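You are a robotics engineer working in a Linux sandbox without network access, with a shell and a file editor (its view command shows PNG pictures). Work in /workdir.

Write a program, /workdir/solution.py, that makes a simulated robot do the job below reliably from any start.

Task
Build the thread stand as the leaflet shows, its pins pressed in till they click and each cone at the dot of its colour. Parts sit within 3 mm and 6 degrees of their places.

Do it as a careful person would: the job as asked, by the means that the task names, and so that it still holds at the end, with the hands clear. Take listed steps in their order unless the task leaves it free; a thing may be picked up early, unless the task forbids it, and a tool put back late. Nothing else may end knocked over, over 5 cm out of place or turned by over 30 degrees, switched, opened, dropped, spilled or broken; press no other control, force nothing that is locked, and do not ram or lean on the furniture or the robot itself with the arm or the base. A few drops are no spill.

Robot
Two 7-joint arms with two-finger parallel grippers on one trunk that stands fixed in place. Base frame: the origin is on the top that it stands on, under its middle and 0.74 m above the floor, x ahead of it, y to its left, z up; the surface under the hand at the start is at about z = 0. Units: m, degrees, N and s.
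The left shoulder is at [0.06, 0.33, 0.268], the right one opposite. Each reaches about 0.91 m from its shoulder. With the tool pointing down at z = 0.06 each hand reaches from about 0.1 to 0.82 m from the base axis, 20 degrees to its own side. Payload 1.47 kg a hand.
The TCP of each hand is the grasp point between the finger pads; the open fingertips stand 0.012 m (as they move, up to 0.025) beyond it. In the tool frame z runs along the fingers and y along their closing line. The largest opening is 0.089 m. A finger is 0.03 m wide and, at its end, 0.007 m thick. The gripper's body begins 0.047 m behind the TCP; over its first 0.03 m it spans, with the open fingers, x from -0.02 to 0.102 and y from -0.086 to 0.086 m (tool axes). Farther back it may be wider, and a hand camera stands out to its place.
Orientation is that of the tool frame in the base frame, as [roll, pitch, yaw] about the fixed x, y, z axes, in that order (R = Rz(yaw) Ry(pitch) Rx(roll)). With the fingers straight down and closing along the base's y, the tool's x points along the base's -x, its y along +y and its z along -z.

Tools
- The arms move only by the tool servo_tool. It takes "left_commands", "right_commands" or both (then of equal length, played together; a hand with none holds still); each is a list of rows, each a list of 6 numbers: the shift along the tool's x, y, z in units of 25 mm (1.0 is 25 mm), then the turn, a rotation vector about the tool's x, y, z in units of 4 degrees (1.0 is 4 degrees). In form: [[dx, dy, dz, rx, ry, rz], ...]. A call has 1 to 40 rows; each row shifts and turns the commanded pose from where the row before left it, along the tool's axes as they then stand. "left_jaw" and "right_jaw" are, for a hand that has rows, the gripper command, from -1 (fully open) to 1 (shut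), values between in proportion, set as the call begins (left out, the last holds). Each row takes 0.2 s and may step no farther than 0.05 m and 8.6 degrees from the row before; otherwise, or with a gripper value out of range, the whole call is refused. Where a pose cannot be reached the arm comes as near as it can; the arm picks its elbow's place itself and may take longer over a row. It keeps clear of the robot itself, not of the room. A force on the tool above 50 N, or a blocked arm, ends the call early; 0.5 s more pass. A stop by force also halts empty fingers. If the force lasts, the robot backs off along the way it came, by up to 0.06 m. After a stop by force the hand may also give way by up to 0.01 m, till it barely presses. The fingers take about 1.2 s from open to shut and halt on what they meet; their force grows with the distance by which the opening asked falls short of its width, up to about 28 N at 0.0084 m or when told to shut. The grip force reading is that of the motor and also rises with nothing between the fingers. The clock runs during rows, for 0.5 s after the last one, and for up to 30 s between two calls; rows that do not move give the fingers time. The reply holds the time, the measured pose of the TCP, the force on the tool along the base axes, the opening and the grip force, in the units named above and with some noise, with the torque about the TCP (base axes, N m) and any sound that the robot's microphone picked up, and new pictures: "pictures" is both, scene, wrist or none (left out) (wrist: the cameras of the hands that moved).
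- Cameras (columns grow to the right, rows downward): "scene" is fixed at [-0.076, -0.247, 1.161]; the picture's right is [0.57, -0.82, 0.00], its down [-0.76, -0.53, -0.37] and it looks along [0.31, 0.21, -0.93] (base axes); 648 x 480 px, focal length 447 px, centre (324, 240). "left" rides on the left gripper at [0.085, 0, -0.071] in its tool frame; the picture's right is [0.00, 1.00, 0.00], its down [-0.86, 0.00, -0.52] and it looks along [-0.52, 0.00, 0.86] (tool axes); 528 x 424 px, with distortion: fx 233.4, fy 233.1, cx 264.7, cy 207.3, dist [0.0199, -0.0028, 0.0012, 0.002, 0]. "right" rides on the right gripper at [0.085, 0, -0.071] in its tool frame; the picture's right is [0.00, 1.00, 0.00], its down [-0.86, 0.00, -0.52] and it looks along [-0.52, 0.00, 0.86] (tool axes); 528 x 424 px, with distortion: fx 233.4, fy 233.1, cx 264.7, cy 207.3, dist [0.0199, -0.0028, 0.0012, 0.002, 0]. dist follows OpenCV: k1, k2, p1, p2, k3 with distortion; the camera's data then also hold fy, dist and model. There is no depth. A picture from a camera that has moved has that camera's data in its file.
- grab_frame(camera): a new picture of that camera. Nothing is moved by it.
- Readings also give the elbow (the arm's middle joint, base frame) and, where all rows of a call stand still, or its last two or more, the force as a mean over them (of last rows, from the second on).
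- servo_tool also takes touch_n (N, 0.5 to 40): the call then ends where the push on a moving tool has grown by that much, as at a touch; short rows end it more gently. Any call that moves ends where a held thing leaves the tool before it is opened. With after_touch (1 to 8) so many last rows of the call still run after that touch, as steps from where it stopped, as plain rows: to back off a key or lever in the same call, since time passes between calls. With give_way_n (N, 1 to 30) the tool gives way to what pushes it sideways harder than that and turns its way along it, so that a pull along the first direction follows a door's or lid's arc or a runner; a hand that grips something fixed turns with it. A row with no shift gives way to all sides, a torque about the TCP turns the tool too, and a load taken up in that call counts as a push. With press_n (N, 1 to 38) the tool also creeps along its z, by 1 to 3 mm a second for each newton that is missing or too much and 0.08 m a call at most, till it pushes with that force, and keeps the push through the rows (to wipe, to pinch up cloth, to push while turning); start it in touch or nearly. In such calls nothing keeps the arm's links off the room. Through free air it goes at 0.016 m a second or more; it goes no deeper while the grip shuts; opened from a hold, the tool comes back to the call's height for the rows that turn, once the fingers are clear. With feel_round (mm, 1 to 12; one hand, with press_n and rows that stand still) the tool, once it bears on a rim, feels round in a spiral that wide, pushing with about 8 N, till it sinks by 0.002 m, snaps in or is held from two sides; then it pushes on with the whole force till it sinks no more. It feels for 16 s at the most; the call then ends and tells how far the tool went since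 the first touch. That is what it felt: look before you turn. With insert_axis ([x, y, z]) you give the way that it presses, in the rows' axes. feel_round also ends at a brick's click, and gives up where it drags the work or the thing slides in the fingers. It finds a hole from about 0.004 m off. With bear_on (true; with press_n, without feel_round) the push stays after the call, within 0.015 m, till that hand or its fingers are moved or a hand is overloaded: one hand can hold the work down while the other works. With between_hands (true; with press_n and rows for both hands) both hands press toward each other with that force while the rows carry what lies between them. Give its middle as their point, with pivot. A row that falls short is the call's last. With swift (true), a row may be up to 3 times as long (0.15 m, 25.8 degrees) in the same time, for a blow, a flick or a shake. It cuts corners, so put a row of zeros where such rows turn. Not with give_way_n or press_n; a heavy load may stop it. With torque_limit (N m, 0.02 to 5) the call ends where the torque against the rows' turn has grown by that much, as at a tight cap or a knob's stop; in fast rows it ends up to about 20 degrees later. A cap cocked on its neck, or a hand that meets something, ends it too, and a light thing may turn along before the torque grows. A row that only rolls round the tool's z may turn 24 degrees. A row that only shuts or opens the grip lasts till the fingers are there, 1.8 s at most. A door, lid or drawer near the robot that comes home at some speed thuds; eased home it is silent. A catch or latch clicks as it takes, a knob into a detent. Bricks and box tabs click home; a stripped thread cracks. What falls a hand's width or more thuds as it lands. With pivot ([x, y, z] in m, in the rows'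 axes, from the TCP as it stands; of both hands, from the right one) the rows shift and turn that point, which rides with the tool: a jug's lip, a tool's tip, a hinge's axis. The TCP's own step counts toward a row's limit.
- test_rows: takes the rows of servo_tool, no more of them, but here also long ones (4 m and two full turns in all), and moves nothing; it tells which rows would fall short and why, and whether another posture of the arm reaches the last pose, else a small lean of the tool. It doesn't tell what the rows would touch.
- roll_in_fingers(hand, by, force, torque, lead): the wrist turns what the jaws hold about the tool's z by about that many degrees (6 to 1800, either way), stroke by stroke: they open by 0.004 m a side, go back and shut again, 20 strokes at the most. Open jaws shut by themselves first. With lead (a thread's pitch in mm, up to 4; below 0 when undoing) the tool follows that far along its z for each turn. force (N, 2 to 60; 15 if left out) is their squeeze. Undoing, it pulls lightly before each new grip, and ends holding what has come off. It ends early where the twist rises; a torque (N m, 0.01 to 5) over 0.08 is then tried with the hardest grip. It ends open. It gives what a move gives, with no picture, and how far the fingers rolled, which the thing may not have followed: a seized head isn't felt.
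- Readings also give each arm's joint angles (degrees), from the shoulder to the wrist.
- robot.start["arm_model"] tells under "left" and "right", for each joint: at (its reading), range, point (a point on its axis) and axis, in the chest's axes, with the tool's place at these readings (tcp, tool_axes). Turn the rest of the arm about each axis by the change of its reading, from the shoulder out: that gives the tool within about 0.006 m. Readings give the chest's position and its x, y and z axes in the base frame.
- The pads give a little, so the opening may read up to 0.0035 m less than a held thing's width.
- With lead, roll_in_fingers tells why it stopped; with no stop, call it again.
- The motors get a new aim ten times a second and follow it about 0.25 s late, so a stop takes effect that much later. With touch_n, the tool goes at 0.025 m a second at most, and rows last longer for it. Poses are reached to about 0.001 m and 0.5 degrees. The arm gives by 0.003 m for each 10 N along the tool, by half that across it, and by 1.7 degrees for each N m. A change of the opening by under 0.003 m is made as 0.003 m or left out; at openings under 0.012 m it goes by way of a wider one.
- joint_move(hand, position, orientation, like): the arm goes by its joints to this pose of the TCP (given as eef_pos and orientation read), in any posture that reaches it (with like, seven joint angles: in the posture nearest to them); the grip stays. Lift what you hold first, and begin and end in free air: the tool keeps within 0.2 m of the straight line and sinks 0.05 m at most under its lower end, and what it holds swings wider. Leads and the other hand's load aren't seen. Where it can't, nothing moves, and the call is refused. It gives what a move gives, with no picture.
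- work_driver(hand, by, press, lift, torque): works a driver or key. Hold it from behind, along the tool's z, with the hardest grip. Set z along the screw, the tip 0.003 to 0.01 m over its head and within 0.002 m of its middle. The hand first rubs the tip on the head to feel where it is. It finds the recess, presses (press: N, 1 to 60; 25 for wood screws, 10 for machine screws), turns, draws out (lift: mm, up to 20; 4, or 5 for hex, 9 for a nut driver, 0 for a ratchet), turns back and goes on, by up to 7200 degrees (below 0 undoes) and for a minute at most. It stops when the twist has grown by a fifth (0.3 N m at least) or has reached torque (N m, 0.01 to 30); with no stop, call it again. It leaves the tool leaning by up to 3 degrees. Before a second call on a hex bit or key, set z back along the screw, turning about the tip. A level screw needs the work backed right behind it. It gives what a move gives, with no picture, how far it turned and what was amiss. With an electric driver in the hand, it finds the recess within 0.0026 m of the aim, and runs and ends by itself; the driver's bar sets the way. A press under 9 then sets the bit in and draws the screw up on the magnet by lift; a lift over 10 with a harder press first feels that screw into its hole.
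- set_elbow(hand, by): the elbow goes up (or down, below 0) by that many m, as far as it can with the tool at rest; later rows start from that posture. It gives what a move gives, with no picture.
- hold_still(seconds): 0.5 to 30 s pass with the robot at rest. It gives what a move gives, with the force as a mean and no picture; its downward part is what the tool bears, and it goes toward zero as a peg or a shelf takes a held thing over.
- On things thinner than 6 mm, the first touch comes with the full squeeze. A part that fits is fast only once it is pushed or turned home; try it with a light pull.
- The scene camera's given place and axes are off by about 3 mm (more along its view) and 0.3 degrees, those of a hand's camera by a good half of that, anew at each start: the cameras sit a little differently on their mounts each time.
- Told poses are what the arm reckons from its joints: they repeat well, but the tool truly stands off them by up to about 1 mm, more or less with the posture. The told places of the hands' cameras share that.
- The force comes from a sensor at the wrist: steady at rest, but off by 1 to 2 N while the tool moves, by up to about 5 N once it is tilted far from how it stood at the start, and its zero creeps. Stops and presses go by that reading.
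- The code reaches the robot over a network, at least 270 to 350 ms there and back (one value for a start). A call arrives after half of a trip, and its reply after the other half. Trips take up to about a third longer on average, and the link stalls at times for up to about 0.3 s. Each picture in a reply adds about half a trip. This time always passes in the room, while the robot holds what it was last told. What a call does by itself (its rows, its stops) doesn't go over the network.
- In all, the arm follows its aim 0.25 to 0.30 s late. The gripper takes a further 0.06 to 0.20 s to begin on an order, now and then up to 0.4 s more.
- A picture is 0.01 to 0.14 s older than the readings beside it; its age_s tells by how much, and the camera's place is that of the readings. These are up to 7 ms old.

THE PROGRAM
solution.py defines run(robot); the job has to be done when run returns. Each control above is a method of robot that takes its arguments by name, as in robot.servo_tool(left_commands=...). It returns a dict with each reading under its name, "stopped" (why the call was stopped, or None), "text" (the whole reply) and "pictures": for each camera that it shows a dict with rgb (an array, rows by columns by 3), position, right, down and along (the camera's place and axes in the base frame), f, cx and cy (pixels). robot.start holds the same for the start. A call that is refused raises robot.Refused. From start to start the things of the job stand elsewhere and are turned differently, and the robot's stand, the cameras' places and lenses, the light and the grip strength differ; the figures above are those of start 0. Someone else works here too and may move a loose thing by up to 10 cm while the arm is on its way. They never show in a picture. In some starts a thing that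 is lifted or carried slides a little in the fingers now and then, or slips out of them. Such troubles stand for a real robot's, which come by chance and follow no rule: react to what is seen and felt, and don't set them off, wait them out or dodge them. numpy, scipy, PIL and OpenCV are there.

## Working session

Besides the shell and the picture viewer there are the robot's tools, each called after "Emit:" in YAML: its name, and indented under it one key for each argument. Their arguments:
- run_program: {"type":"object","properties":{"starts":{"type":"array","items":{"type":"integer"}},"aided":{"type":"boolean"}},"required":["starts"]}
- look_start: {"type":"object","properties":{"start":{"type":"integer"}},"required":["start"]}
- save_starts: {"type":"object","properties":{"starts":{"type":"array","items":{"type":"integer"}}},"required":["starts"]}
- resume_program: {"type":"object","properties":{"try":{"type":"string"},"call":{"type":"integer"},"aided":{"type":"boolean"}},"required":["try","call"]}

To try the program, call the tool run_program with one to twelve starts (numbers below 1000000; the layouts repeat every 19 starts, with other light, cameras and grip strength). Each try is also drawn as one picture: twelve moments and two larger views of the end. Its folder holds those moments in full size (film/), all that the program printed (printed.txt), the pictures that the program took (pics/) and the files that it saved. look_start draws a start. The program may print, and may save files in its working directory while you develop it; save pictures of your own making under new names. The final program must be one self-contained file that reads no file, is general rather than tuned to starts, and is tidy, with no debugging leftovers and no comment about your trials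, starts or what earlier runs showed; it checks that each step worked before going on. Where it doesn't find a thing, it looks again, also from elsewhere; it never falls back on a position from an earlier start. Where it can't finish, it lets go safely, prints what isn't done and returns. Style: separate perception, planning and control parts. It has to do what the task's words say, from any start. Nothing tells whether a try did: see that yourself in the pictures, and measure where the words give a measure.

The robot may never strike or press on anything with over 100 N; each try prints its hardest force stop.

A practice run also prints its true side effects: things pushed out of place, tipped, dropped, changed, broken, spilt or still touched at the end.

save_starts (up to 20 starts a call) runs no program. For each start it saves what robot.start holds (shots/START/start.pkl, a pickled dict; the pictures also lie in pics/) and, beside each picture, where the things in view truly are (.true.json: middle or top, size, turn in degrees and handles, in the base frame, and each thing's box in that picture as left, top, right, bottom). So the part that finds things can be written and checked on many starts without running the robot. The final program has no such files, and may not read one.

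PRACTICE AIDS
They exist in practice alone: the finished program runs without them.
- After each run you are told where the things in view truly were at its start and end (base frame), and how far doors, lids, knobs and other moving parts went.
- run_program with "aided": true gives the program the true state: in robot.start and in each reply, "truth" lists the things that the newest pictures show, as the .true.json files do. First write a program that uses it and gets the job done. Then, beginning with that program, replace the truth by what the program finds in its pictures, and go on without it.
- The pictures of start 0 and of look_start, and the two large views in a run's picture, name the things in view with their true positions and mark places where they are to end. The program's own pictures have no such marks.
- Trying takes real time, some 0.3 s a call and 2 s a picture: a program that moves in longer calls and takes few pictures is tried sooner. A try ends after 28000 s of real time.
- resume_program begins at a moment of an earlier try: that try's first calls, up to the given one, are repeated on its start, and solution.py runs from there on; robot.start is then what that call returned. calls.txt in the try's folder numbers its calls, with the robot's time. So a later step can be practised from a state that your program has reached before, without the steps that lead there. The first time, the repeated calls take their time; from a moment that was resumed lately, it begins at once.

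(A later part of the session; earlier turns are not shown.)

```bash
cd /workdir/dev; cat p3d_scene.py
```

```text
# =====================================================================================
# Perception: what stands where
# =====================================================================================

SURE, DOUBTFUL = 0.55, 0.35  # support above which a thing is taken as found, and below which as gone


def levelled(pose, z=0.0):
    return Pose((*pose.p[:2], z), rot_z(pose.yaw))


def overlap(thing, solids):
    """How deep the core of a thing lies in any of the solids."""
    core = thing.pose @ thing.kind.hull[:, :3]
    return max((-(solid.distance(core) - 0.5 * thing.kind.hull[:, 3]).min() for solid in solids), default=-1.0)


class Scene:
    """The base, the two boards, the loose parts and the parts built so far (these in the base's frame)."""

    def __init__(self):
        self.fixtures = {}
        self.furniture = []
        self.loose = []
        self.built = []
        self.dot_hues = []

    @property
    def base(self):
        return self.fixtures[BASE].pose

    def in_place(self, thing):
        return thing.placed(self.base) if thing in self.built else thing

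    def at_station(self, x):
        return [thing for thing in self.built if abs(thing.pose.p[0] - x) < 0.02]

    def solids(self, *left_out):
        """The solids of all loose and built parts."""
        return [solid for thing in self.loose + self.built if thing not in left_out
                for solid in self.in_place(thing).solids]

    def covers(self, *left_out):
        """The solids of the parts whose places are sure."""
        return self.solids(*left_out, *[thing for thing in self.loose if thing.support < DOUBTFUL])

    def screens(self, *left_out):
        """What may hide a part: the other parts, and what stands up from the base and the boards."""
        return self.covers(*left_out) + [solid for thing in self.fixtures.values() for solid in thing.solids[1:]]

    def supports(self):
        return [TABLE] + [solid for thing in self.fixtures.values() for solid in thing.solids]

    def level_at(self, point):
        """Height of the table, board or base plate under a point."""
        plates = [thing.solids[0] for thing in self.fixtures.values()]
        return max([2 * plate.half[2] for plate in plates if plate.distance(vec(*point[:2], 0.004)[None]) < 0.004],
                   default=0.0)

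    def levels_under(self, thing):
        return sorted({self.level_at(point) for point in thing.pose @ thing.kind.hull[:, :3]})

    def is_on_table(self, points, border=0.0):
        """Which points lie over the table, that far inside its near and right edges."""
        right = self.fixtures[PIN_BOARD].pose.p[1] - TABLE_WIDTH_FROM_PIN_BOARD
        return (points[..., 0] > 0.02 + border) & (points[..., 1] > right + border)

    def room_at(self, points, level=BOARD_TOP):
        """How far points are from anything that stands up from a level."""
        solids = self.solids() + self.furniture + COLUMNS + HEAD_POST + self.supports()
        tall = [solid for solid in solids if solid.pose.p[2] + np.abs(solid.pose.R[2]) @ solid.half > level + 0.003]
        return np.min([solid.distance(points) for solid in tall], 0)

    def open_spots(self, kind, near, count=6):
        """Level places, nearest to a point first, with room for a part and for a hand around it."""
        grid = np.array([(x, y, 0.03) for x in np.arange(0.18, 0.5, 0.03) for y in np.arange(-0.6, 0.6, 0.03)])
        grid = grid[self.is_on_table(grid, 0.14)]
        boards = [self.fixtures[board].solids[0] for board in (PIN_BOARD, CONE_BOARD)]
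        edge = np.min([np.abs(replace(board, half=board.half + EZ).distance(grid)) for board in boards], 0)
        costs = (np.linalg.norm((grid - near)[:, :2], axis=1) + 50 * np.maximum(kind.half_length - edge, 0)
                 + 10 * np.maximum(kind.half_length + 0.07 - self.room_at(grid), 0))
        spots = []
        for spot in grid[np.argsort(costs)]:
            if len(spots) < count and all(norm((spot - other)[:2]) > 0.08 for other in spots):
                spots.append(vec(*spot[:2], self.level_at(spot)))
        return spots

    @contextlib.contextmanager
    def without(self, things):
        """The scene as it would be with some loose parts taken away."""
        loose, self.loose = self.loose, [thing for thing in self.loose if thing not in things]
        try:
            yield
        finally:
            self.loose = loose

    def missing(self, kind):
        """How many parts of a kind are neither built in nor known to lie somewhere."""
        return NEEDED[kind] - sum(t.kind is kind for t in self.built) - len(self.at_hand(kind))

    def at_hand(self, kind, hue=None):
        return [t for t in self.loose if t.kind is kind and t.support >= DOUBTFUL and hue in (None, t.hue)]

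    # ---- base and boards

    def spot_fixture(self, views, kind, low, high):
        """Searches a patch of the table for the base or a board."""
        found = [refit([view], thing, 2 * kind.cell, 0.004, self.covers())
                 for view in views for thing in candidates([view], kind, "standing", low, high, 6)]
        found = [thing for thing in found if thing.seen >= 0.6 * len(kind.outline)]
        best = max(found, key=lambda thing: thing.support, default=None)
        if best is None or best.support < (0.8 if kind is BASE else 0.62):
            return False
        self.move_fixture(kind, best.pose)
        return True

    def furnish(self):
        """Places the walls, the leaflet and the tub, which stand around the pin board."""
        self.furniture = [solid.moved(Pose(self.fixtures[PIN_BOARD].pose.p)) for solid in AROUND_PIN_BOARD]

    def move_fixture(self, kind, pose):
        """Notes a new place of the base or a board; what stands in a board's slots goes along."""
        pose, before = levelled(pose), self.fixtures.get(kind)
        for part, (board, slots) in SLOTS.items():
            if board is kind and before is None:
                self.loose += [Thing(part, pose @ slot, IN_SLOT, 1.0) for slot in slots]
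            elif board is kind:
                for thing in self.loose:
                    if thing.kind is part and thing.rest == IN_SLOT:
                        thing.pose = pose @ before.pose.inv() @ thing.pose
        self.fixtures[kind] = Thing(kind, pose)

    def adjust_board(self, views, kind):
        board = self.fixtures[kind]
        fits = [refit(views, replace(board, pose=board.pose.shifted(start[:3])), 0.006, 0.001, self.covers())
                for start in shifts(0.011)]
        best = max(fits, key=lambda fit: fit.support)
        if best.support >= SURE:
            self.move_fixture(kind, best.pose)

    def sight_base(self, views, screens=()):
        """The base as these views show it from its known place."""
        return refit(views, self.fixtures[BASE], 0.002, 0.001, self.covers() + list(screens),
                     BASE.outline + BOSS_HOLES)

    def anchor(self, view, base, screens=()):
        """Shifts a view's camera so that it sees the base at a given pose; tells whether the base was clear in it."""
        seen = self.sight_base([view], screens)
        view.pose = base @ seen.pose.inv() @ view.pose
        return seen.seen >= 40 and seen.support >= SURE

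    def read_dots(self, views):
        """Notes the hues of the dots, and returns the camera's tint, which the pale plate gives away."""
        tint = np.median(colours_of(views, PLATE_FACE, self.base), 0) / PLATE_COLOUR
        hues = [hue_of(colours_of(views, dot, self.base) / tint, 0.1) for dot in DOTS]
        if None not in hues:
            self.dot_hues = hues
        return tint

    # ---- built parts

    def sight_top(self, views, mast, base):
        """How far the top of the built mast, which has some play, stands aside of the base's middle."""
        thing = mast.placed(base)
        fit = fit_outline(views, MAST.outline, thing.pose, vec(0.0003, 0.0003, 0.0005, 0.02, 0.02, 0),
                          thing.pose, (4, 2, 1.5), self.covers(mast))
        if fit.support >= SURE and fit.seen >= 10:
            mast.pose = base.inv() @ fit.pose
        return base.R @ (mast.pose @ vec(0, 0, MAST.height) * vec(1, 1, 0))

    def sight_built(self, views, thing):
        """A part that has just been let go, as the views show it: in its seat, or stuck above it."""
        placed = thing.placed(self.base)
        base = self.sight_base(views, placed.solids)
        base = base.pose if base.support >= DOUBTFUL else self.base
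        placed, starts = thing.placed(base), [vec(0, 0, rise, 0, 0, 0) for rise in (0, 0.006, 0.012)]
        seen = refit_widely(views, placed, Pose(placed.middle), vec(0.002, 0.002, 0.003, 0.03, 0.03, 0.02), starts,
                            self.covers(*self.at_station(thing.pose.p[0])))
        return seen.placed(base.inv())

    # ---- loose parts

    def _dot_hue_of(self, views, cone):
        hue = hue_of(colours_of(views, THREAD, cone.pose), 0.3)
        if hue is not None:
            nearest = min(self.dot_hues, key=lambda dot: hue_gap(dot, hue))
            if hue_gap(nearest, hue) < 30:
                return nearest
        return None

    def note_dropped(self, thing):
        """A part that has left a hand may stand right below, until it has been seen somewhere."""
        lowest = (thing.pose @ np.outer([0, thing.kind.height], EZ))[:, 2].min()
        self.loose.append(Thing(thing.kind, thing.pose.raised(self.level_at(thing.middle) - lowest), DROPPED))

    def forget_unsure(self, kind):
        self.loose = [thing for thing in self.loose if thing.kind is not kind or thing.support >= DOUBTFUL]

    def sight_loose(self, views, thing, shift, screens):
        """A loose part as the views show it near its known place."""
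        if thing.rest in thing.kind.rests:
            return self._borne(refit(views, thing, shift, 0.001, screens, tilt=0.02))
        if thing.rest == IN_BASE:
            play = vec(0.001, 0.001, 0.003, 0.06, 0.06, 0)
            return refit_widely(views, thing, Pose(thing.pose.p + 0.008 * EZ), play, tilts(0.1), screens)
        return refit_widely(views, thing, frame_of(thing), play_of(thing, 0.001, 0.0005, 0.005), shifts(0.005), screens)

    def _borne(self, thing):
        """A resting part, raised as far as it seems to be sunk in what bears it."""
        flat = laid_flat(thing, self.level_at(thing.middle))
        return replace(thing, pose=thing.pose.raised(max(flat.middle[2] - thing.middle[2], 0)))

    def _settled(self, views, thing, screens):
        """A resting part lies flat, unless it clearly leans on an edge or on another part."""
        levels = self.levels_under(thing)
        if len(levels) > 1 or levels == [PLATE_TOP]:
            play = play_of(thing, 0.002, 0.004, 0.1)
            thing = refit_widely(views, thing, frame_of(thing), play, tilts(0.13, 0.005), screens)
        flat = refit(views, laid_flat(thing, self.level_at(thing.middle)), 0.001, screens=screens)
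        return self._borne(likeliest(flat, [thing], 0.08))

    def _upright_rods(self, kind):
        """A pin or mast in each place where one may stand: in a hole, or about where it was dropped."""
        board, slots = SLOTS[kind]
        dropped = [levelled(thing.pose, thing.pose.p[2]) for thing in self.loose
                   if thing.kind is kind and thing.rest == DROPPED and thing.pose.axis[2] > 0.9]
        return ([Thing(kind, self.fixtures[board].pose @ slot, IN_SLOT) for slot in slots]
                + [Thing(kind, self.base @ Pose((x, 0, 0.021)), IN_BASE)
                   for x in STATIONS if kind is PIN and not self.at_station(x)]
                + [Thing(kind, pose.shifted(start[:3]), DROPPED) for pose in dropped for start in shifts(0.012)])

    def spot(self, views, kind, centre, radius):
        """Searches the table around a point for parts of a kind, but for lying rods, and keeps the best of all known."""
        if kind in SLOTS:
            guesses = [thing for thing in self._upright_rods(kind) if norm((thing.middle - centre)[:2]) < radius]
        else:
            guesses = [replace(thing, pose=thing.pose.raised(self.level_at(thing.middle))) for rest in kind.rests
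                       for thing in candidates(views, kind, rest, centre[:2] - radius, centre[:2] + radius, 8)]
        screens = self.screens(*[thing for thing in self.loose if thing.kind is kind])
        found = []
        for guess in guesses:
            thing = self.sight_loose(views, guess, 2 * kind.cell, screens)
            if thing.rest in kind.rests:
                thing = self._settled(views, thing, screens)
            if kind is CONE:
                thing.hue = self._dot_hue_of(views, thing)
            if thing.support >= SURE and thing.seen >= 0.25 * len(kind.outline) and (
                    kind is not CONE or thing.hue is not None):
                found.append(thing)
        self._keep_best(kind, found)

    def hints(self, view, kind, centre, radius):
        """What one view shows around a point that may be a lying rod of a kind, the likeliest first."""
        screens = self.screens() + self.furniture
        walls = self.furniture + HEAD_POST + COLUMNS
        hints = []
        for rod in sorted((lying_pins if kind is PIN else lying_masts)(view, centre, radius), key=lambda t: -t.support):
            core = rod.pose @ kind.hull[:, :3]
            if (rod.support >= DOUBTFUL and np.abs(rod.middle - centre)[:2].max() < radius
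                    and self.is_on_table(rod.middle) and not any(rod.is_like(hint) for hint in hints)
                    and np.median(np.min([wall.distance(core) for wall in walls], 0)) > 0.002
                    and hidden_by(screens, view.pose.p, core).mean() < 0.6):
                hints.append(rod)
        return hints

    def confirm(self, views, hint):
        """Notes a lying rod if close views from several sides agree on one about a hint; tells whether they do."""
        kind, screens = hint.kind, self.screens()
        sightings = [(view, rod) for view in views for rod in self.hints(view, kind, hint.middle, 0.04)[:2]]
        rods = [refit(views, rod, 0.003, 0.003, screens, tilt=0.05)
                for rod in map(crossed, itertools.combinations(sightings, 2)) if rod]
        fits = [self._borne(refit(views, way, 0.002, 0.002, screens, tilt=0.03))
                for rod in sorted(rods, key=lambda rod: -rod.support)[:2] for way in ways_to_lie(rod)]
        fits = [less_run_on(views, fit, screens) for fit in fits if overlap(fit, self.supports()) < 0.001]
        if not fits:
            return False
        best = self._settled(views, max(fits, key=lambda fit: fit.support), screens)
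        if less_run_on(views, best, screens).support < 0.5:
            return False
        self._keep_best(kind, [best])
        return best in self.loose

    def _keep_best(self, kind, found):
        built = [thing for thing in self.built if thing.kind is kind]
        others = [thing for thing in self.loose if thing.kind is not kind]
        taken = self.furniture + HEAD_POST + COLUMNS + self.solids(*self.loose)
        kept = []
        for thing in sorted(found + [t for t in self.loose if t.kind is kind], key=lambda t: -t.support):
            rivals = kept + [t for t in others if t.support > thing.support]
            if (len(kept) + len(built) < NEEDED[kind]
                    and overlap(thing, taken + [solid for t in rivals for solid in t.solids]) < 0
                    and (thing.hue is None or thing.hue not in [t.hue for t in kept + built])):
                kept.append(thing)
        self.loose = others + kept

    def check(self, view, but):
        """The loose parts, but for one, that the view should show and does not."""
        gone = []
        for thing in self.loose:
            if (thing is not but and thing.kind not in SLOTS and thing.support >= DOUBTFUL
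                    and norm(thing.middle - view.pose.p) < 0.35 and view.shows(thing.middle[None], border=25)):
                seen = refit([view], thing, 0.003, 0.001, self.screens(thing))
                if seen.seen >= 0.3 * len(thing.kind.outline) and seen.support < 0.25:
                    gone.append(thing)
        return gone
```

```bash
cd /workdir/dev; cat p6_survey.py; cat p3b_parts.py
```

```text
# =====================================================================================
# The job: looking around
# =====================================================================================

SEARCH_PATCHES = {PIN_BOARD: ((0.22, 0.05), (0.48, 0.58)), CONE_BOARD: ((0.22, -0.62), (0.48, -0.1)),
                  BASE: ((0.12, -0.32), (0.48, 0.28))}
SCANS = {PIN_BOARD: ((PAD, HOLDER), ((-0.03, 0), (0.05, 0.15), (0.05, -0.05))),
         CONE_BOARD: ((CONE, GUIDE), ((-0.11, -0.1), (-0.11, 0.12), (0.04, 0)))}


class NotFound(Stuck):
    """The whole table has been searched in vain."""


class Survey:
    """Finds out where things are, at the start and whenever one is not where it was."""

    def __init__(self, crew):
        self.crew, self.scene = crew, crew.scene
        self.lost = []
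        self.missed, self.false_leads = [], []

    def take_stock(self):
        crew, scene = self.crew, self.scene
        wall = (crew.arms[0].spheres() @ vec(0, 1, 0, 1)).max() + 0.012
        crew.unseen = [block((0.2, -1, 0), (1, 1, 0.22)), block((0.52, -1, 0), (1, 1, 0.29)),
                       block((-2, wall, -1), (2, 2, 2))]
        views = [crew.view(arm) for arm in crew.arms if arm.hand in arm.readings["pictures"]]
        for kind, (low, high) in SEARCH_PATCHES.items():
            self.find_fixture(kind, vec(*low), vec(*high), views)
            scene.furnish()
            crew.unseen = crew.unseen[:1]
        crew.unseen = [block((0.1, -1, 0), (1, 1, 0.12))]
        for arm in crew.arms:
            self.calibrate(arm)
        for board, (kinds, offsets) in SCANS.items():
            middle = scene.fixtures[board].pose.p
            views = crew.views_of(middle, offsets)
            if views:
                scene.adjust_board(views, board)
                scene.furnish()
                for kind in kinds:
                    scene.spot(views, kind, middle - vec(0.07, 0, 0), 0.33)
        for board, (kinds, _) in SCANS.items():
            for kind in kinds:
                self.hunt(kind, scene.fixtures[board].pose.p, lambda: scene.missing(kind) <= 0)
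        crew.unseen = []

    def find_fixture(self, kind, low, high, views):
        """Looks for the base or a board in the views so far, then from more places over its patch."""
        if self.scene.spot_fixture(views, kind, low, high):
            return
        middle = vec(*(low + high) / 2, 0)
        for offset in ((0, 0), (0, -0.12), (0, 0.12), (-0.08, 0), (0.06, -0.06), (0.06, 0.06)):
            for view in self.crew.views_of(middle, [offset], 0.45):
                views.append(view)
                if self.scene.spot_fixture([view], kind, low, high):
                    return
        raise Stuck(f"the {kind.name} is nowhere to be seen")

    def calibrate(self, arm):
        """Learns how the hand's camera sits on its mount by looking at the base from all sides."""
        scene = self.scene
        for _ in range(3):
            yaw, middle = np.degrees(scene.base.yaw), scene.base @ vec(0, -0.03, PLATE_TOP)
            views = [self.crew.look_at(arm, middle, distance, [yaw + side + k for k in (-20, 0, 20)], (lean, 15))
                     for side, lean, distance in ((0, 28, 0.25), (90, 0, 0.27), (180, 28, 0.25), (270, 0, 0.27))]
            views = [view for view in views if view]
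            mount, fit = fit_mount(views, DOT_EDGES + BOSS_HOLES, scene.base)
            if len(views) > 1 and fit.support >= 0.72:
                arm.mount = mount
                scene.move_fixture(BASE, fit.pose)
                tint = scene.read_dots(views)
                if scene.dot_hues:
                    arm.tint = tint
                    return
            self.find_anew(BASE)
        raise Stuck(f"the {arm.hand} camera does not make out the base's dots")

    def note_gone(self, thing):
        """A part is not where it was; if it stood in a slot, its board may have been moved."""
        thing.support = 0.0
        self.lost.append((thing.kind, thing.middle))
        if thing.rest == IN_SLOT:
            self.lost.append((SLOTS[thing.kind][0], thing.middle))

    def note_missed(self, thing):
        """The fingers have not found a part; a lying rod that they miss twice in one place is a false lead."""
        if any(thing.is_like(other) for other in self.missed):
            self.false_leads.append(thing)
        self.missed.append(thing)
        self.note_gone(thing)

    def note_dropped(self, thing):
        self.scene.note_dropped(thing)
        self.lost.append((thing.kind, thing.middle))

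    def find(self, kind, hue, near):
        """The parts of a kind and hue, nearest to a point first. If none is known, the table is searched twice."""
        self.look_for_lost()
        for least in (SURE, DOUBTFUL):
            self.hunt(kind, near, lambda: self.scene.at_hand(kind, hue), least=least)
            if not self.scene.at_hand(kind, hue):
                self.false_leads = []
        things = self.scene.at_hand(kind, hue)
        if not things:
            raise NotFound(f"no {kind.name} is to be seen")
        return sorted(things, key=lambda thing: norm(thing.middle - near))

    def look_for_lost(self):
        while self.lost:
            kind, point = self.lost.pop()
            if kind in self.scene.fixtures:
                self.find_anew(kind)
            else:
                self.hunt(kind, point, lambda: self.scene.missing(kind) <= 0, 0.3)
                self.scene.forget_unsure(kind)

    def find_anew(self, kind):
        middle = self.scene.fixtures[kind].pose.p
        self.find_fixture(kind, middle[:2] - 0.16, middle[:2] + 0.16, [])
        views = [] if kind is BASE else self.views_across(middle)
        if views:
            self.scene.adjust_board(views, kind)

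    def views_across(self, point):
        """Two views of a point from opposite sides."""
        offset = (rot_z(self.crew.random.uniform(0, np.pi)) @ EX)[:2] * 0.07
        return self.crew.views_of(point, (offset, -offset), 0.3)

    def hunt(self, kind, point, found, reach=1.0, least=SURE):
        """Searches the table for parts of a kind, outwards from a point, until found() holds.

        Hints of a lying rod are followed up if they have the `least` support."""
        board, point = self.scene.fixtures[PIN_BOARD].pose.p, point * vec(1, 1, 0)
        grid = [board + vec(x, y, 0) for x in (-0.24, -0.06, 0.12) for y in np.arange(0.16, -1.0, -0.18)]
        spots = [spot for spot in grid if norm(spot - point) < reach]
        for spot in [point] + sorted(spots, key=lambda spot: norm(spot - point)):
            if found():
                return
            views = self.views_across(spot)
            if views:
                self.scene.spot(views, kind, spot, 0.2)
            if kind in SLOTS and not found():
                hints = [hint for view in views for hint in self.scene.hints(view, kind, spot, 0.2)]
                for hint in sorted(hints, key=lambda hint: -hint.support):
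                    if hint.support >= least and not found() and not any(map(hint.is_like, self.false_leads)):
                        self.examine(hint)

    def examine(self, hint):
        """Looks from several sides at what may be a lying rod, until it proves to be one or a false lead."""
        heading, views = np.degrees(frame_of(hint).yaw), []
        for side in (65, 245, 115, 295):
            view = self.crew.view_of(hint.middle, 0.26, heading + side + vec(-20, 0, 20), (5, 15))
            views += [view] if view else []
            if view and self.scene.confirm(views, hint):
                return
        self.false_leads.append(hint)


# =====================================================================================
# Perception: the parts and the boards that they come on
# =====================================================================================

STATIONS = (-0.135, -0.055, 0.055, 0.135)
DOT_Y, PLATE_TOP, BOSS_TOP, SOCKET_TOP, BOARD_TOP = -0.048, 0.017, 0.029, 0.047, 0.009


def joined(outlines):
    outlines = list(outlines)
    return sum(outlines[1:], outlines[0])


def rim(low, high, z, counts, tone=ANY, face=1):
    """The four edges of a level rectangle."""
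    (x0, y0), (x1, y1), up = low, high, face * EZ
    return joined([crease((x0, y0, z), (x1, y0, z), counts[0], up, up, tone, -EY),
                   crease((x0, y1, z), (x1, y1, z), counts[0], up, up, tone, EY),
                   crease((x0, y0, z), (x0, y1, z), counts[1], up, up, tone, -EX),
                   crease((x1, y0, z), (x1, y1, z), counts[1], up, up, tone, EX)])


def on_its_side(height, middle, slope=0.0):
    """Rest of a part whose axis lies along -x, its point at `middle` being `height` over the top."""
    return Pose((0, 0, height), rot_y(-np.pi / 2 - slope)) @ Pose((0, 0, -middle))


@dataclass(eq=False)
class Kind:
    """A kind of thing. Its frame lies in the middle of its foot, with z up as it is built in.

    `beyond` continues a rod's edges past its ends: an edge that runs on there belongs to something else."""
    name: str
    outline: Outline
    solids: list
    rests: dict
    height: float = 0.0
    is_round: bool = False
    hull: np.ndarray = None
    cell: float = 0.0015
    beyond: Outline = None

    @property
    def radius(self):
        return max(norm(s.half[:2]) if not s.corner else s.corner for s in self.solids)

    @property
    def half_length(self):
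        return max(self.height / 2, self.radius)


PIN = Kind(
    "spool pin",
    flanks((0.0045, 0.012), (0.0045, 0.095), 16) + flanks((0.0026, 0.0), (0.0026, 0.008), 3)
    + ring(0.0027, 0.097, 6) + ring(0.0024, 0.0, 8, face=-1, wall=0) + ring(0.0043, 0.012, 10, face=-1, wall=0),
    [drum(0.0045, 0, 0.097)], {"lying": on_its_side(0.0045, 0.0485)}, 0.097, True,
    beads((0, 0, 0.004), (0, 0, 0.093), 0.005, 0.008),
    beyond=joined(flanks((0.0045, z), (0.0045, z + 0.024), 4) for z in (-0.028, 0.101)))

PAD = Kind(
    "felt pad",
    disc_edge(0.0279, 0.008, 32, DARK) + disc_edge(0.0085, 0.008, 12, BRIGHT, is_hole=True),
    [drum(0.027, 0, 0.008)], {"standing": Pose()}, 0.008, True,
    np.array([(0.022 * np.cos(a), 0.022 * np.sin(a), 0.004, 0.006) for a in np.arange(16) * np.pi / 8]))

HOLDER = Kind(
    "cone holder",
    ring(0.0143, 0.04, 20, BRIGHT) + ring(0.0048, 0.04, 12, DARK) + flanks((0.0185, 0.002), (0.0146, 0.038), 5)
    + ring(0.0187, 0.0, 20, face=-1, wall=0.1),
    [drum(0.0195, 0, 0.02), drum(0.0172, 0.02, 0.04)],
    {"standing": Pose(), "lying": on_its_side(0.016, 0.02, 0.105), "upside down": Pose((0, 0, 0.04), FLIP)},
    0.04, True, np.array([(0, 0, 0.012, 0.0215), (0, 0, 0.028, 0.018)]))

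CONE = Kind(
    "cone",
    ring(0.011, 0.11, 16, wall=0) + ring(0.0072, 0.11, 14, DARK) + ring(0.0188, 0.099, 20, wall=0.1)
    + flanks((0.0272, 0.014), (0.019, 0.097), 12) + ring(0.0255, 0.0, 20, face=-1, wall=0.1),
    [drum(0.028, 0, 0.035), drum(0.0255, 0.035, 0.068), drum(0.0222, 0.068, 0.1), drum(0.0115, 0.1, 0.11)],
    {"standing": Pose(), "lying": on_its_side(0.0225, 0.055, 0.095)}, 0.11, True,
    np.array([(0, 0, z, 0.0295 - 0.1 * z) for z in (0.018, 0.036, 0.054, 0.072, 0.092)]
             + [(0.02 * np.cos(a), 0.02 * np.sin(a), 0.006, 0.008) for a in np.arange(10) * np.pi / 5]))

THREAD = joined(ring(0.0286 - 0.099 * z, z, 10, face=0, wall=0.1) for z in (0.03, 0.055, 0.08))

MAST = Kind(
    "mast", box_edges((-0.004, -0.008, 0), (0.004, 0.008, 0.2), (2, 3, 14)),
    [block((-0.004, -0.008, 0), (0.004, 0.008, 0.2))],
    {"lying": on_its_side(0.004, 0.1), "on edge": on_its_side(0.008, 0.1) @ Pose(R=rot_z(np.pi / 2))},
    0.2, False, beads((0, 0, 0.008), (0, 0, 0.192), 0.009, 0.01), 0.002,
    joined(box_edges((-0.004, -0.008, z), (0.004, 0.008, z + 0.032), (0, 0, 3)) for z in (-0.038, 0.206)))

GUIDE = Kind(
    "guide",
    box_edges((-0.148, -0.0125, 0.018), (0.148, 0.0125, 0.026), (16, 3, 0))
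    + joined(ring(0.0052, 0.0265, 8, WARM, at=(x, 0)) for x in STATIONS)
    + rim((-0.0085, -0.0125), (0.0085, 0.0125), 0, (2, 3), face=-1)
    + rim((-0.0048, -0.0088), (0.0048, 0.0088), 0, (2, 3), face=-1),
    [block((-0.148, -0.0125, 0.018), (0.148, 0.0125, 0.027)), block((-0.0085, -0.0125, 0), (0.0085, 0.0125, 0.018))],
    {"standing": Pose(), "upside down": Pose((0, 0, 0.0265), FLIP),
     "on edge": Pose((0, 0.013, 0.0125), rot_x(np.pi / 2))}, 0.026, False,
    np.vstack([beads((-0.142, y, 0.022), (0.142, y, 0.022), 0.008, 0.014) for y in (-0.006, 0.006)]
              + [beads((0, -0.004, 0.009), (0, 0.004, 0.009), 0.011)]), 0.003)

DOT_EDGES = joined(ring(0.011, PLATE_TOP, 24, DARK, at=(x, DOT_Y)) for x in STATIONS)
BOSS_HOLES = joined(ring(0.00407, BOSS_TOP, 10, DARK, at=(x, 0)) for x in STATIONS)
PLATE_COLOUR = np.float32([1.0, 0.98, 0.89])
PLATE_FACE = joined(ring(0.015, PLATE_TOP, 6, at=(x, 0.03)) for x in STATIONS)
DOTS = [ring(0.005, PLATE_TOP, 8, at=(x, DOT_Y)) for x in STATIONS]
BASE = Kind(
    "base", DOT_EDGES + rim((-0.1725, -0.066), (0.1725, 0.054), PLATE_TOP, (16, 6), BRIGHT),
    [block((-0.1725, -0.066, 0), (0.1725, 0.054, PLATE_TOP)), block((-0.0085, -0.0125, 0), (0.0085, 0.0125, SOCKET_TOP))]
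    + [drum(0.007, 0, BOSS_TOP, (x, 0)) for x in STATIONS], {"standing": Pose()}, cell=0.004)

BOARD_EDGES = rim((-0.16, -0.135), (0.16, 0.135), BOARD_TOP, (20, 16), WARM)
BOARD_SLAB = block((-0.16, -0.135, 0), (0.16, 0.135, BOARD_TOP))
PIN_BOARD = Kind(
    "pin board", BOARD_EDGES + rim((0.12, -0.1175), (0.15, 0.1175), 0.038, (2, 14)),
    [BOARD_SLAB, block((0.12, -0.1175, 0), (0.15, 0.1175, 0.038))], {"standing": Pose()}, cell=0.004)
CONE_BOARD = Kind(
    "cone board", BOARD_EDGES + rim((0.11, 0.0055), (0.14, 0.0345), 0.038, (2, 2)),
    [BOARD_SLAB, block((0.11, 0.005, 0), (0.14, 0.035, 0.04))]
    + [block((x - 0.006, -0.123, 0), (x + 0.006, -0.079, 0.03)) for x in (-0.075, 0.075)],
    {"standing": Pose()}, cell=0.004)
SLOTS = {PIN: (PIN_BOARD, [Pose((0.135, y, BOARD_TOP)) for y in (-0.1005, -0.0335, 0.0335, 0.1005)]),
         MAST: (CONE_BOARD, [Pose((0.125, 0.02, BOARD_TOP), rot_z(np.pi / 2))])}
IN_SLOT, IN_BASE, DROPPED = "in its slot", "loose in the base", "as it was dropped"
NEEDED = {PIN: 4, PAD: 4, HOLDER: 4, CONE: 4, MAST: 1, GUIDE: 1}

TABLE = block((-2, -2, -1), (2, 2, 0))
TABLE_WIDTH_FROM_PIN_BOARD = 0.975
AROUND_PIN_BOARD = [
    block((-2, 0.3, -1), (2, 2, 2)),  # side wall
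    block((0.435, -2, -1), (2, 2, 2)),  # front wall
    Solid(Pose((0.295, 0.045, 0.125), rot_y(0.55)), vec(0.02, 0.22, 0.165)),  # leaflet
    block((0.185, -0.465, 0), (0.435, -0.165, 0.11))]  # tub
HEAD_POST = ([drum(0.05, 0, 0.09, (0.003, 0)), block((-0.13, -0.031, 0.088), (0.076, 0.031, 0.118)),
              Solid(Pose((-0.0925, 0, 0.425), rot_y(-0.291)), vec(0.03, 0.03, 0.34), 0.03),
              drum(0.11, 0.69, 0.91, (-0.16, 0))])
UNKNOWN_ROOM = [block((-2, -2, -1), (-0.3, 2, 2)), block((-2, -2, -1), (-0.14, 2, 0.25)),
                block((-2, -2, -1), (0, -0.7, 2)), block((-2, -2, -1), (2, -0.92, 2)), block((-2, -2, 0.95), (2, 2, 2))]
COLUMNS = [drum(0.064, 0, 0.02, SHOULDER[hand][:2]) for hand in HANDS]


@dataclass(eq=False)
class Thing:
    """A thing as it was last seen."""
    kind: Kind
    pose: Pose
    rest: str = "standing"
    support: float = 0.0
    seen: int = 0
    hue: float = None

    @property
    def middle(self):
        return self.pose @ vec(0, 0, self.kind.height / 2)

    @property
    def solids(self):
        return [solid.moved(self.pose) for solid in self.kind.solids]

    def placed(self, frame):
        return replace(self, pose=frame @ self.pose)

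    def is_like(self, other):
        """Whether two rods lie in about the same place."""
        return norm((self.middle - other.middle)[:2]) < 0.025 and abs(self.pose.axis @ other.pose.axis) > 0.9

    def end_for_end(self):
        return replace(self, pose=self.pose @ Pose((0, 0, self.kind.height), rot_x(np.pi)))
```

```bash
cd /workdir/dev; cat p3a_view.py
```

```text
# =====================================================================================
# Perception: pictures, outlines and their fit
# =====================================================================================


class View:
    """One picture with the camera that took it; `spheres` is the robot, which hides a part of it."""

    def __init__(self, picture, spheres, mount=None, tint=1.0):
        axes = np.column_stack([picture["right"], picture["down"], picture["along"]])
        u, _, vt = np.linalg.svd(axes)
        self.told = Pose(picture["position"], u @ vt)
        self.pose = self.told @ (mount or Pose())
        self.tint = tint
        self.focal = vec(picture["f"], picture.get("fy", picture["f"]))
        self.centre = vec(picture["cx"], picture["cy"])
        self.dist = np.array(picture.get("dist", np.zeros(5)), float)
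        self.rgb = cv2.GaussianBlur(np.asarray(picture["rgb"], np.float32), (0, 0), 0.6)
        self.height, self.width = self.rgb.shape[:2]
        self.hidden_beyond = self._depth_of(spheres)
        self.clear = cv2.erode(np.isinf(self.hidden_beyond).astype(np.uint8), np.ones((5, 5)), borderValue=0)

    def _depth_of(self, spheres):
        depths = (spheres[:, :3] - self.pose.p) @ self.pose.axis
        order = [k for k in np.argsort(-depths) if depths[k] > 1.5 * spheres[k, 3]]
        centres, radii = spheres[order, None, :3], spheres[order, 3]
        sight = unit(centres - self.pose.p)
        side = unit(np.cross(sight, self.pose.R[:, 1]))
        turn = np.linspace(0, 2 * np.pi, 12, endpoint=False)[:, None]
        rims = centres + (radii[:, None, None] + 0.002) * (np.cos(turn) * side + np.sin(turn) * np.cross(sight, side))
        image = np.full((self.height, self.width), np.inf, np.float32)
        for outline, depth in zip(self.project(rims), depths[order] - radii):
            if outline.min() > -900:
                cv2.fillConvexPoly(image, outline.round().astype(np.int32), float(depth))
        return image

    def moved(self, motion):
        """The view as it bears on a thing that has since made this motion."""
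        view = copy.copy(self)
        view.pose = motion @ self.pose
        return view

    def project(self, points, pose=None):
        pose = pose or self.pose
        local = (np.asarray(points) - pose.p) @ pose.R
        depth = np.maximum(local[..., 2], 1e-4)
        x, y = local[..., 0] / depth, local[..., 1] / depth
        k1, k2, p1, p2, k3 = self.dist
        r2 = np.minimum(x * x + y * y, 4.0)
        gain = 1 + r2 * (k1 + r2 * (k2 + r2 * k3))
        uv = np.stack([x * gain + 2 * p1 * x * y + p2 * (r2 + 2 * x * x),
                       y * gain + 2 * p2 * x * y + p1 * (r2 + 2 * y * y)], -1) * self.focal + self.centre
        return np.where((r2 < 4.0)[..., None], uv, -1000.0)

    def shows(self, points, uv=None, border=3):
        """Which points lie in the picture and are not hidden by the own hand."""
        uv = self.project(points) if uv is None else uv
        inside = ((uv > border) & (uv < vec(self.width, self.height) - 1 - border)).all(-1)
        column = np.clip(uv[..., 0], 0, self.width - 1).astype(np.intp)
        row = np.clip(uv[..., 1], 0, self.height - 1).astype(np.intp)
        return inside & ((points - self.pose.p) @ self.pose.axis < self.hidden_beyond[row, column])

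    def colours(self, uv):
        grid = np.asarray(uv, np.float32).reshape(-1, uv.shape[-2], 2)
        out = cv2.remap(self.rgb, grid[..., 0], grid[..., 1], cv2.INTER_CUBIC, borderMode=cv2.BORDER_REPLICATE)
        return out.reshape(uv.shape[:-1] + (3,))


ANY = vec(0, 0, 0)
BRIGHT = vec(1, 1, 1) / np.sqrt(3)
DARK = -BRIGHT
WARM = vec(1, 0, -1) / np.sqrt(2)


@dataclass
class Outline:
    """Sample points on the edges of a part, in the part's frame.

    A point with a `radius` lies on the axis of a round body and stands for one of its two flanks.
    Other points are seen when one of their two `faces` is; `tone` is how the inner side differs."""
    point: np.ndarray
    along: np.ndarray
    outward: np.ndarray
    faces: np.ndarray
    radius: np.ndarray
    taper: np.ndarray
    tone: np.ndarray

    def _columns(self):
        return [self.point, self.along, self.outward, self.faces, self.radius, self.taper, self.tone]

    def __add__(self, other):
        return Outline(*[np.concatenate(pair) for pair in zip(self._columns(), other._columns())])

    def __getitem__(self, chosen):
        return Outline(*[column[chosen] for column in self._columns()])

    def __len__(self):
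        return len(self.point)

    def moved(self, pose):
        turned = [column @ pose.R.T for column in (self.along, self.outward, self.faces)]
        return Outline(pose @ self.point, *turned, self.radius, self.taper, self.tone)

    def seen_from(self, eye):
        """(points, tangents, outward directions, visibility) for eyes [..., 3] in the part's frame."""
        sight = np.asarray(eye)[..., None, :] - self.point
        towards = unit(sight)
        facing = np.maximum((towards * self.faces[:, 0]).sum(-1), (towards * self.faces[:, 1]).sum(-1)) > 0.08
        is_flank = self.radius != 0
        if not is_flank.any():
            return [np.broadcast_to(a, sight.shape) for a in (self.point, self.along, self.outward)] + [facing]
        height = (sight * self.along).sum(-1)
        radial = sight - height[..., None] * self.along
        cosine = (np.abs(self.radius) - self.taper * height) / np.maximum(np.linalg.norm(radial, axis=-1), 1e-9)
        sine = np.sign(self.radius) * np.sqrt(np.maximum(1 - cosine ** 2, 0))
        radial = unit(radial)
        normal = cosine[..., None] * radial + sine[..., None] * np.cross(self.along, radial)
        return (self.point + np.abs(self.radius)[:, None] * normal, self.along - self.taper[:, None] * normal,
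                np.where(is_flank[:, None], normal, self.outward), np.where(is_flank, np.abs(cosine) < 0.85, facing))


def _outline(point, along, outward, face_a, face_b, tone, radius=0.0, taper=0.0):
    point, along, outward, face_a, face_b, tone = np.broadcast_arrays(point, along, outward, face_a, face_b, tone)
    count = len(point)
    return Outline(point, along, outward, np.stack([face_a, face_b], 1), np.zeros(count) + radius,
                   np.zeros(count) + taper, tone)


def ring(radius, z, count, tone=ANY, face=1, wall=None, at=(0, 0)):
    """A circle on a face that looks up (1) or down (-1); with `wall`, also seen with a wall of that taper."""
    turn = (np.arange(count) + 0.5) * 2 * np.pi / count
    out = np.column_stack([np.cos(turn), np.sin(turn), np.zeros(count)])
    side = face * EZ if wall is None else unit(out + wall * EZ)
    return _outline(vec(*at, z) + radius * out, np.cross(EZ, out), out, face * EZ, side, tone)


def disc_edge(radius, thickness, count, tone, is_hole=False):
    """Where a flat disc, or the hole through it, stands against what lies behind."""
    top, bottom = ring(radius, thickness, count, tone), ring(radius, 0, count, tone)
    wall = (-1 if is_hole else 1) * top.outward[:, None].repeat(2, 1)
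    top.faces, bottom.faces = unit(0.1 * EZ - wall), wall
    return top + bottom


def flanks(low, high, count, tone=ANY):
    """Both flanks of a round body about z, from (radius, z) low to (radius, z) high."""
    share = np.tile((np.arange(count) + 0.5) / count, 2)
    radius = (low[0] + share * (high[0] - low[0])) * np.repeat([1, -1], count)
    points = np.outer(low[1] + share * (high[1] - low[1]), EZ)
    return _outline(points, EZ, EX, EZ, EZ, tone, radius, (low[0] - high[0]) / (high[1] - low[1]))


def crease(a, b, count, face_a, face_b, tone=ANY, outward=None):
    share = ((np.arange(count) + 0.5) / count)[:, None]
    a, b = vec(*a), vec(*b)
    outward = face_a + face_b if outward is None else outward
    return _outline(a + share * (b - a), unit(b - a), outward, face_a, face_b, tone)


def box_edges(low, high, counts, tone=ANY):
    """The twelve edges of a box, with counts[k] points on those along axis k."""
    corners, parts = np.array([low, high], float), []
    for k in range(3):
        i, j = (k + 1) % 3, (k + 2) % 3
        for si, sj in itertools.product((0, 1), repeat=2):
            ends = corners.copy()
            ends[:, i], ends[:, j] = corners[si, i], corners[sj, j]
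            if counts[k]:
                parts.append(crease(*ends, counts[k], (2 * si - 1) * np.eye(3)[i], (2 * sj - 1) * np.eye(3)[j], tone))
    return sum(parts[1:], parts[0])


def hidden_by(solids, eye, points, slack=0.002):
    """Which points have one of the solids between them and the eye."""
    hidden = np.zeros(len(points), bool)
    sight = eye - points
    length = np.linalg.norm(sight, axis=1)
    sight = sight / length[:, None]
    for solid in solids:
        gone = np.clip(((solid.pose.p - points) * sight).sum(1) - norm(solid.half), 0.004, length)
        active = np.flatnonzero(np.linalg.norm(np.cross(solid.pose.p - points, sight), axis=1) < norm(solid.half))
        for _ in range(14):
            if not len(active):
                break
            distance = solid.distance(points[active] + gone[active, None] * sight[active])
            hidden[active[distance < slack]] = True
            gone[active] += distance
            active = active[(distance >= slack) & (gone[active] < length[active])]
    return hidden


def behind_spheres(spheres, eye, points):
    """Which points have one of the spheres between them and the eye."""
    sight, centres = (eye - points)[:, None], spheres[:, :3] - points[:, None]
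    share = np.clip((centres * sight).sum(-1) / (sight ** 2).sum(-1), 0, 1)
    return (np.linalg.norm(centres - share[..., None] * sight, axis=-1) < spheres[:, 3]).any(1)


@dataclass
class Matches:
    """Outline points of a part and where their edges were found in one view."""
    view: View
    points: np.ndarray
    normals: np.ndarray
    found: np.ndarray
    weights: np.ndarray

    def misses(self, pose, camera=None):
        return ((self.view.project(pose @ self.points, camera) - self.found) * self.normals).sum(1)


def match_edges(view, outline, pose, reach, screens=()):
    """Looks across each visible outline point, up to `reach` pixels, for the picture's edge."""
    points, along, outward, visible = outline.seen_from(pose.inv() @ view.pose.p)
    world = pose @ points
    visible = visible & view.shows(world)
    if screens and visible.any():
        visible[visible] = ~hidden_by(screens, view.pose.p, world[visible])
    if not visible.any():
        return None
    points, along, outward, tone = points[visible], along[visible], outward[visible], outline.tone[visible]
    uv = view.project(world[visible])
    tangent = unit(view.project(pose @ (points + 5e-4 * along)) - uv)
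    normal = tangent[:, ::-1] * vec(1, -1)
    normal *= np.where(((view.project(pose @ (points + 5e-4 * outward)) - uv) * normal).sum(1) < 0, -1, 1)[:, None]
    steps = np.arange(-np.ceil(reach) - 1.5, np.ceil(reach) + 1.6, 0.5)
    line = uv[:, None] + steps[:, None] * normal[:, None]
    colour = np.mean([view.colours(line + shift * tangent[:, None]) for shift in (-1.0, 0.0, 1.0)], 0)
    fall = (colour[:, :-2] - colour[:, 2:]) / (colour.mean((1, 2))[:, None, None] + 25)
    steps = steps[1:-1]
    strength = np.where(tone.any(1)[:, None], (fall * tone[:, None]).sum(-1), np.linalg.norm(fall, axis=-1))
    before, here, after = strength[:, :-2], strength[:, 1:-1], strength[:, 2:]
    rank = np.where((here >= before) & (here > after), here * np.exp(-(steps[1:-1] / reach) ** 2), 0)
    rows, best = np.arange(len(uv)), rank.argmax(1)
    a, b, c = before[rows, best], here[rows, best], after[rows, best]
    offset = steps[1:-1][best] + 0.25 * np.clip((a - c) / np.minimum(a - 2 * b + c, -1e-9), -1, 1)
    weights = np.where(rank[rows, best] > 0, np.clip((b - 0.012) / 0.05, 0, 1), 0)
    return Matches(view, points, normal, uv + offset[:, None] * normal, weights)


@dataclass
class Fit:
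    """A fitted pose, how many outline points were in view, and the share of them that found its edge."""
    pose: Pose
    seen: int = 0
    support: float = 0.0


def nudged(pose, change, frame=None):
    """A pose shifted by change[:3] and turned by change[3:], about the origin and axes of `frame`."""
    frame = frame or Pose(pose.p)
    return frame @ Pose(change[:3], rot_of(change[3:])) @ frame.inv() @ pose


def solve_robustly(misses, weights, change, play, tolerance):
    """Gauss-Newton steps on misses(change) in pixels, with `play` as the prior spread of each term."""
    free = np.flatnonzero(play > 0)
    for _ in range(3):
        miss = misses(change)
        slope = np.column_stack([(misses(change + 1e-5 * np.eye(len(change))[k]) - miss) / 1e-5 for k in free])
        trust = weights / (1 + (miss / tolerance) ** 2) ** 2 / 0.5 ** 2
        normal = slope.T @ (slope * trust[:, None]) + np.diag(play[free] ** -2.0)
        change = change.copy()
        change[free] -= np.linalg.solve(normal, slope.T @ (trust * miss) + change[free] / play[free] ** 2)
    return change


def agreement(misses, weights):
    return float(np.mean(weights * np.exp(-0.5 * (misses / 0.8) ** 2)))


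def fit_outline(views, outline, pose, play, frame, reaches, screens=()):
    """Fits a part's pose to the views; `play` is its prior spread in shift and turn (see nudged)."""
    change = np.zeros(6)
    for reach in reaches:
        current = nudged(pose, change, frame)
        sets = [m for m in (match_edges(view, outline, current, reach, screens) for view in views) if m]
        if not sets:
            return Fit(pose)
        weights = np.concatenate([m.weights for m in sets])

        def misses(c):
            moved = nudged(pose, c, frame)
            return np.concatenate([m.misses(moved) for m in sets])

        change = solve_robustly(misses, weights, change, play, 0.6 * reach)
    return Fit(nudged(pose, change, frame), len(weights), agreement(misses(change), weights))


def support_of(views, outline, pose, screens=()):
    """How many points of an outline the views show, and the share of them that lie on an edge."""
    sets = [m for m in (match_edges(view, outline, pose, 1.5, screens) for view in views) if m]
    if not sets:
        return Fit(pose)
    weights = np.concatenate([m.weights for m in sets])
    return Fit(pose, len(weights), agreement(np.concatenate([m.misses(pose) for m in sets]), weights))


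def fit_mount(views, outline, pose):
    """How a hand's camera sits off its told place, from several views of one resting part.

    Returns the camera's offset and the part's fit."""
    play = vec(0.01, 0.01, 0.001, 0, 0, 0.03, 0.002, 0.002, 0.003, 0.003, 0.003, 0.003)
    change = np.zeros(12)
    for reach in (7, 5, 3, 2, 1.5):
        for view in views:
            view.pose = view.told @ nudged(Pose(), change[6:])
        sets = [m for m in (match_edges(view, outline, nudged(pose, change[:6]), reach) for view in views) if m]
        if not sets:
            return Pose(), Fit(pose)
        weights = np.concatenate([m.weights for m in sets])

        def misses(c):
            moved, mount = nudged(pose, c[:6]), nudged(Pose(), c[6:])
            return np.concatenate([m.misses(moved, m.view.told @ mount) for m in sets])

        change = solve_robustly(misses, weights, change, play, 0.6 * reach)
    return nudged(Pose(), change[6:]), Fit(nudged(pose, change[:6]), len(weights), agreement(misses(change), weights))
```

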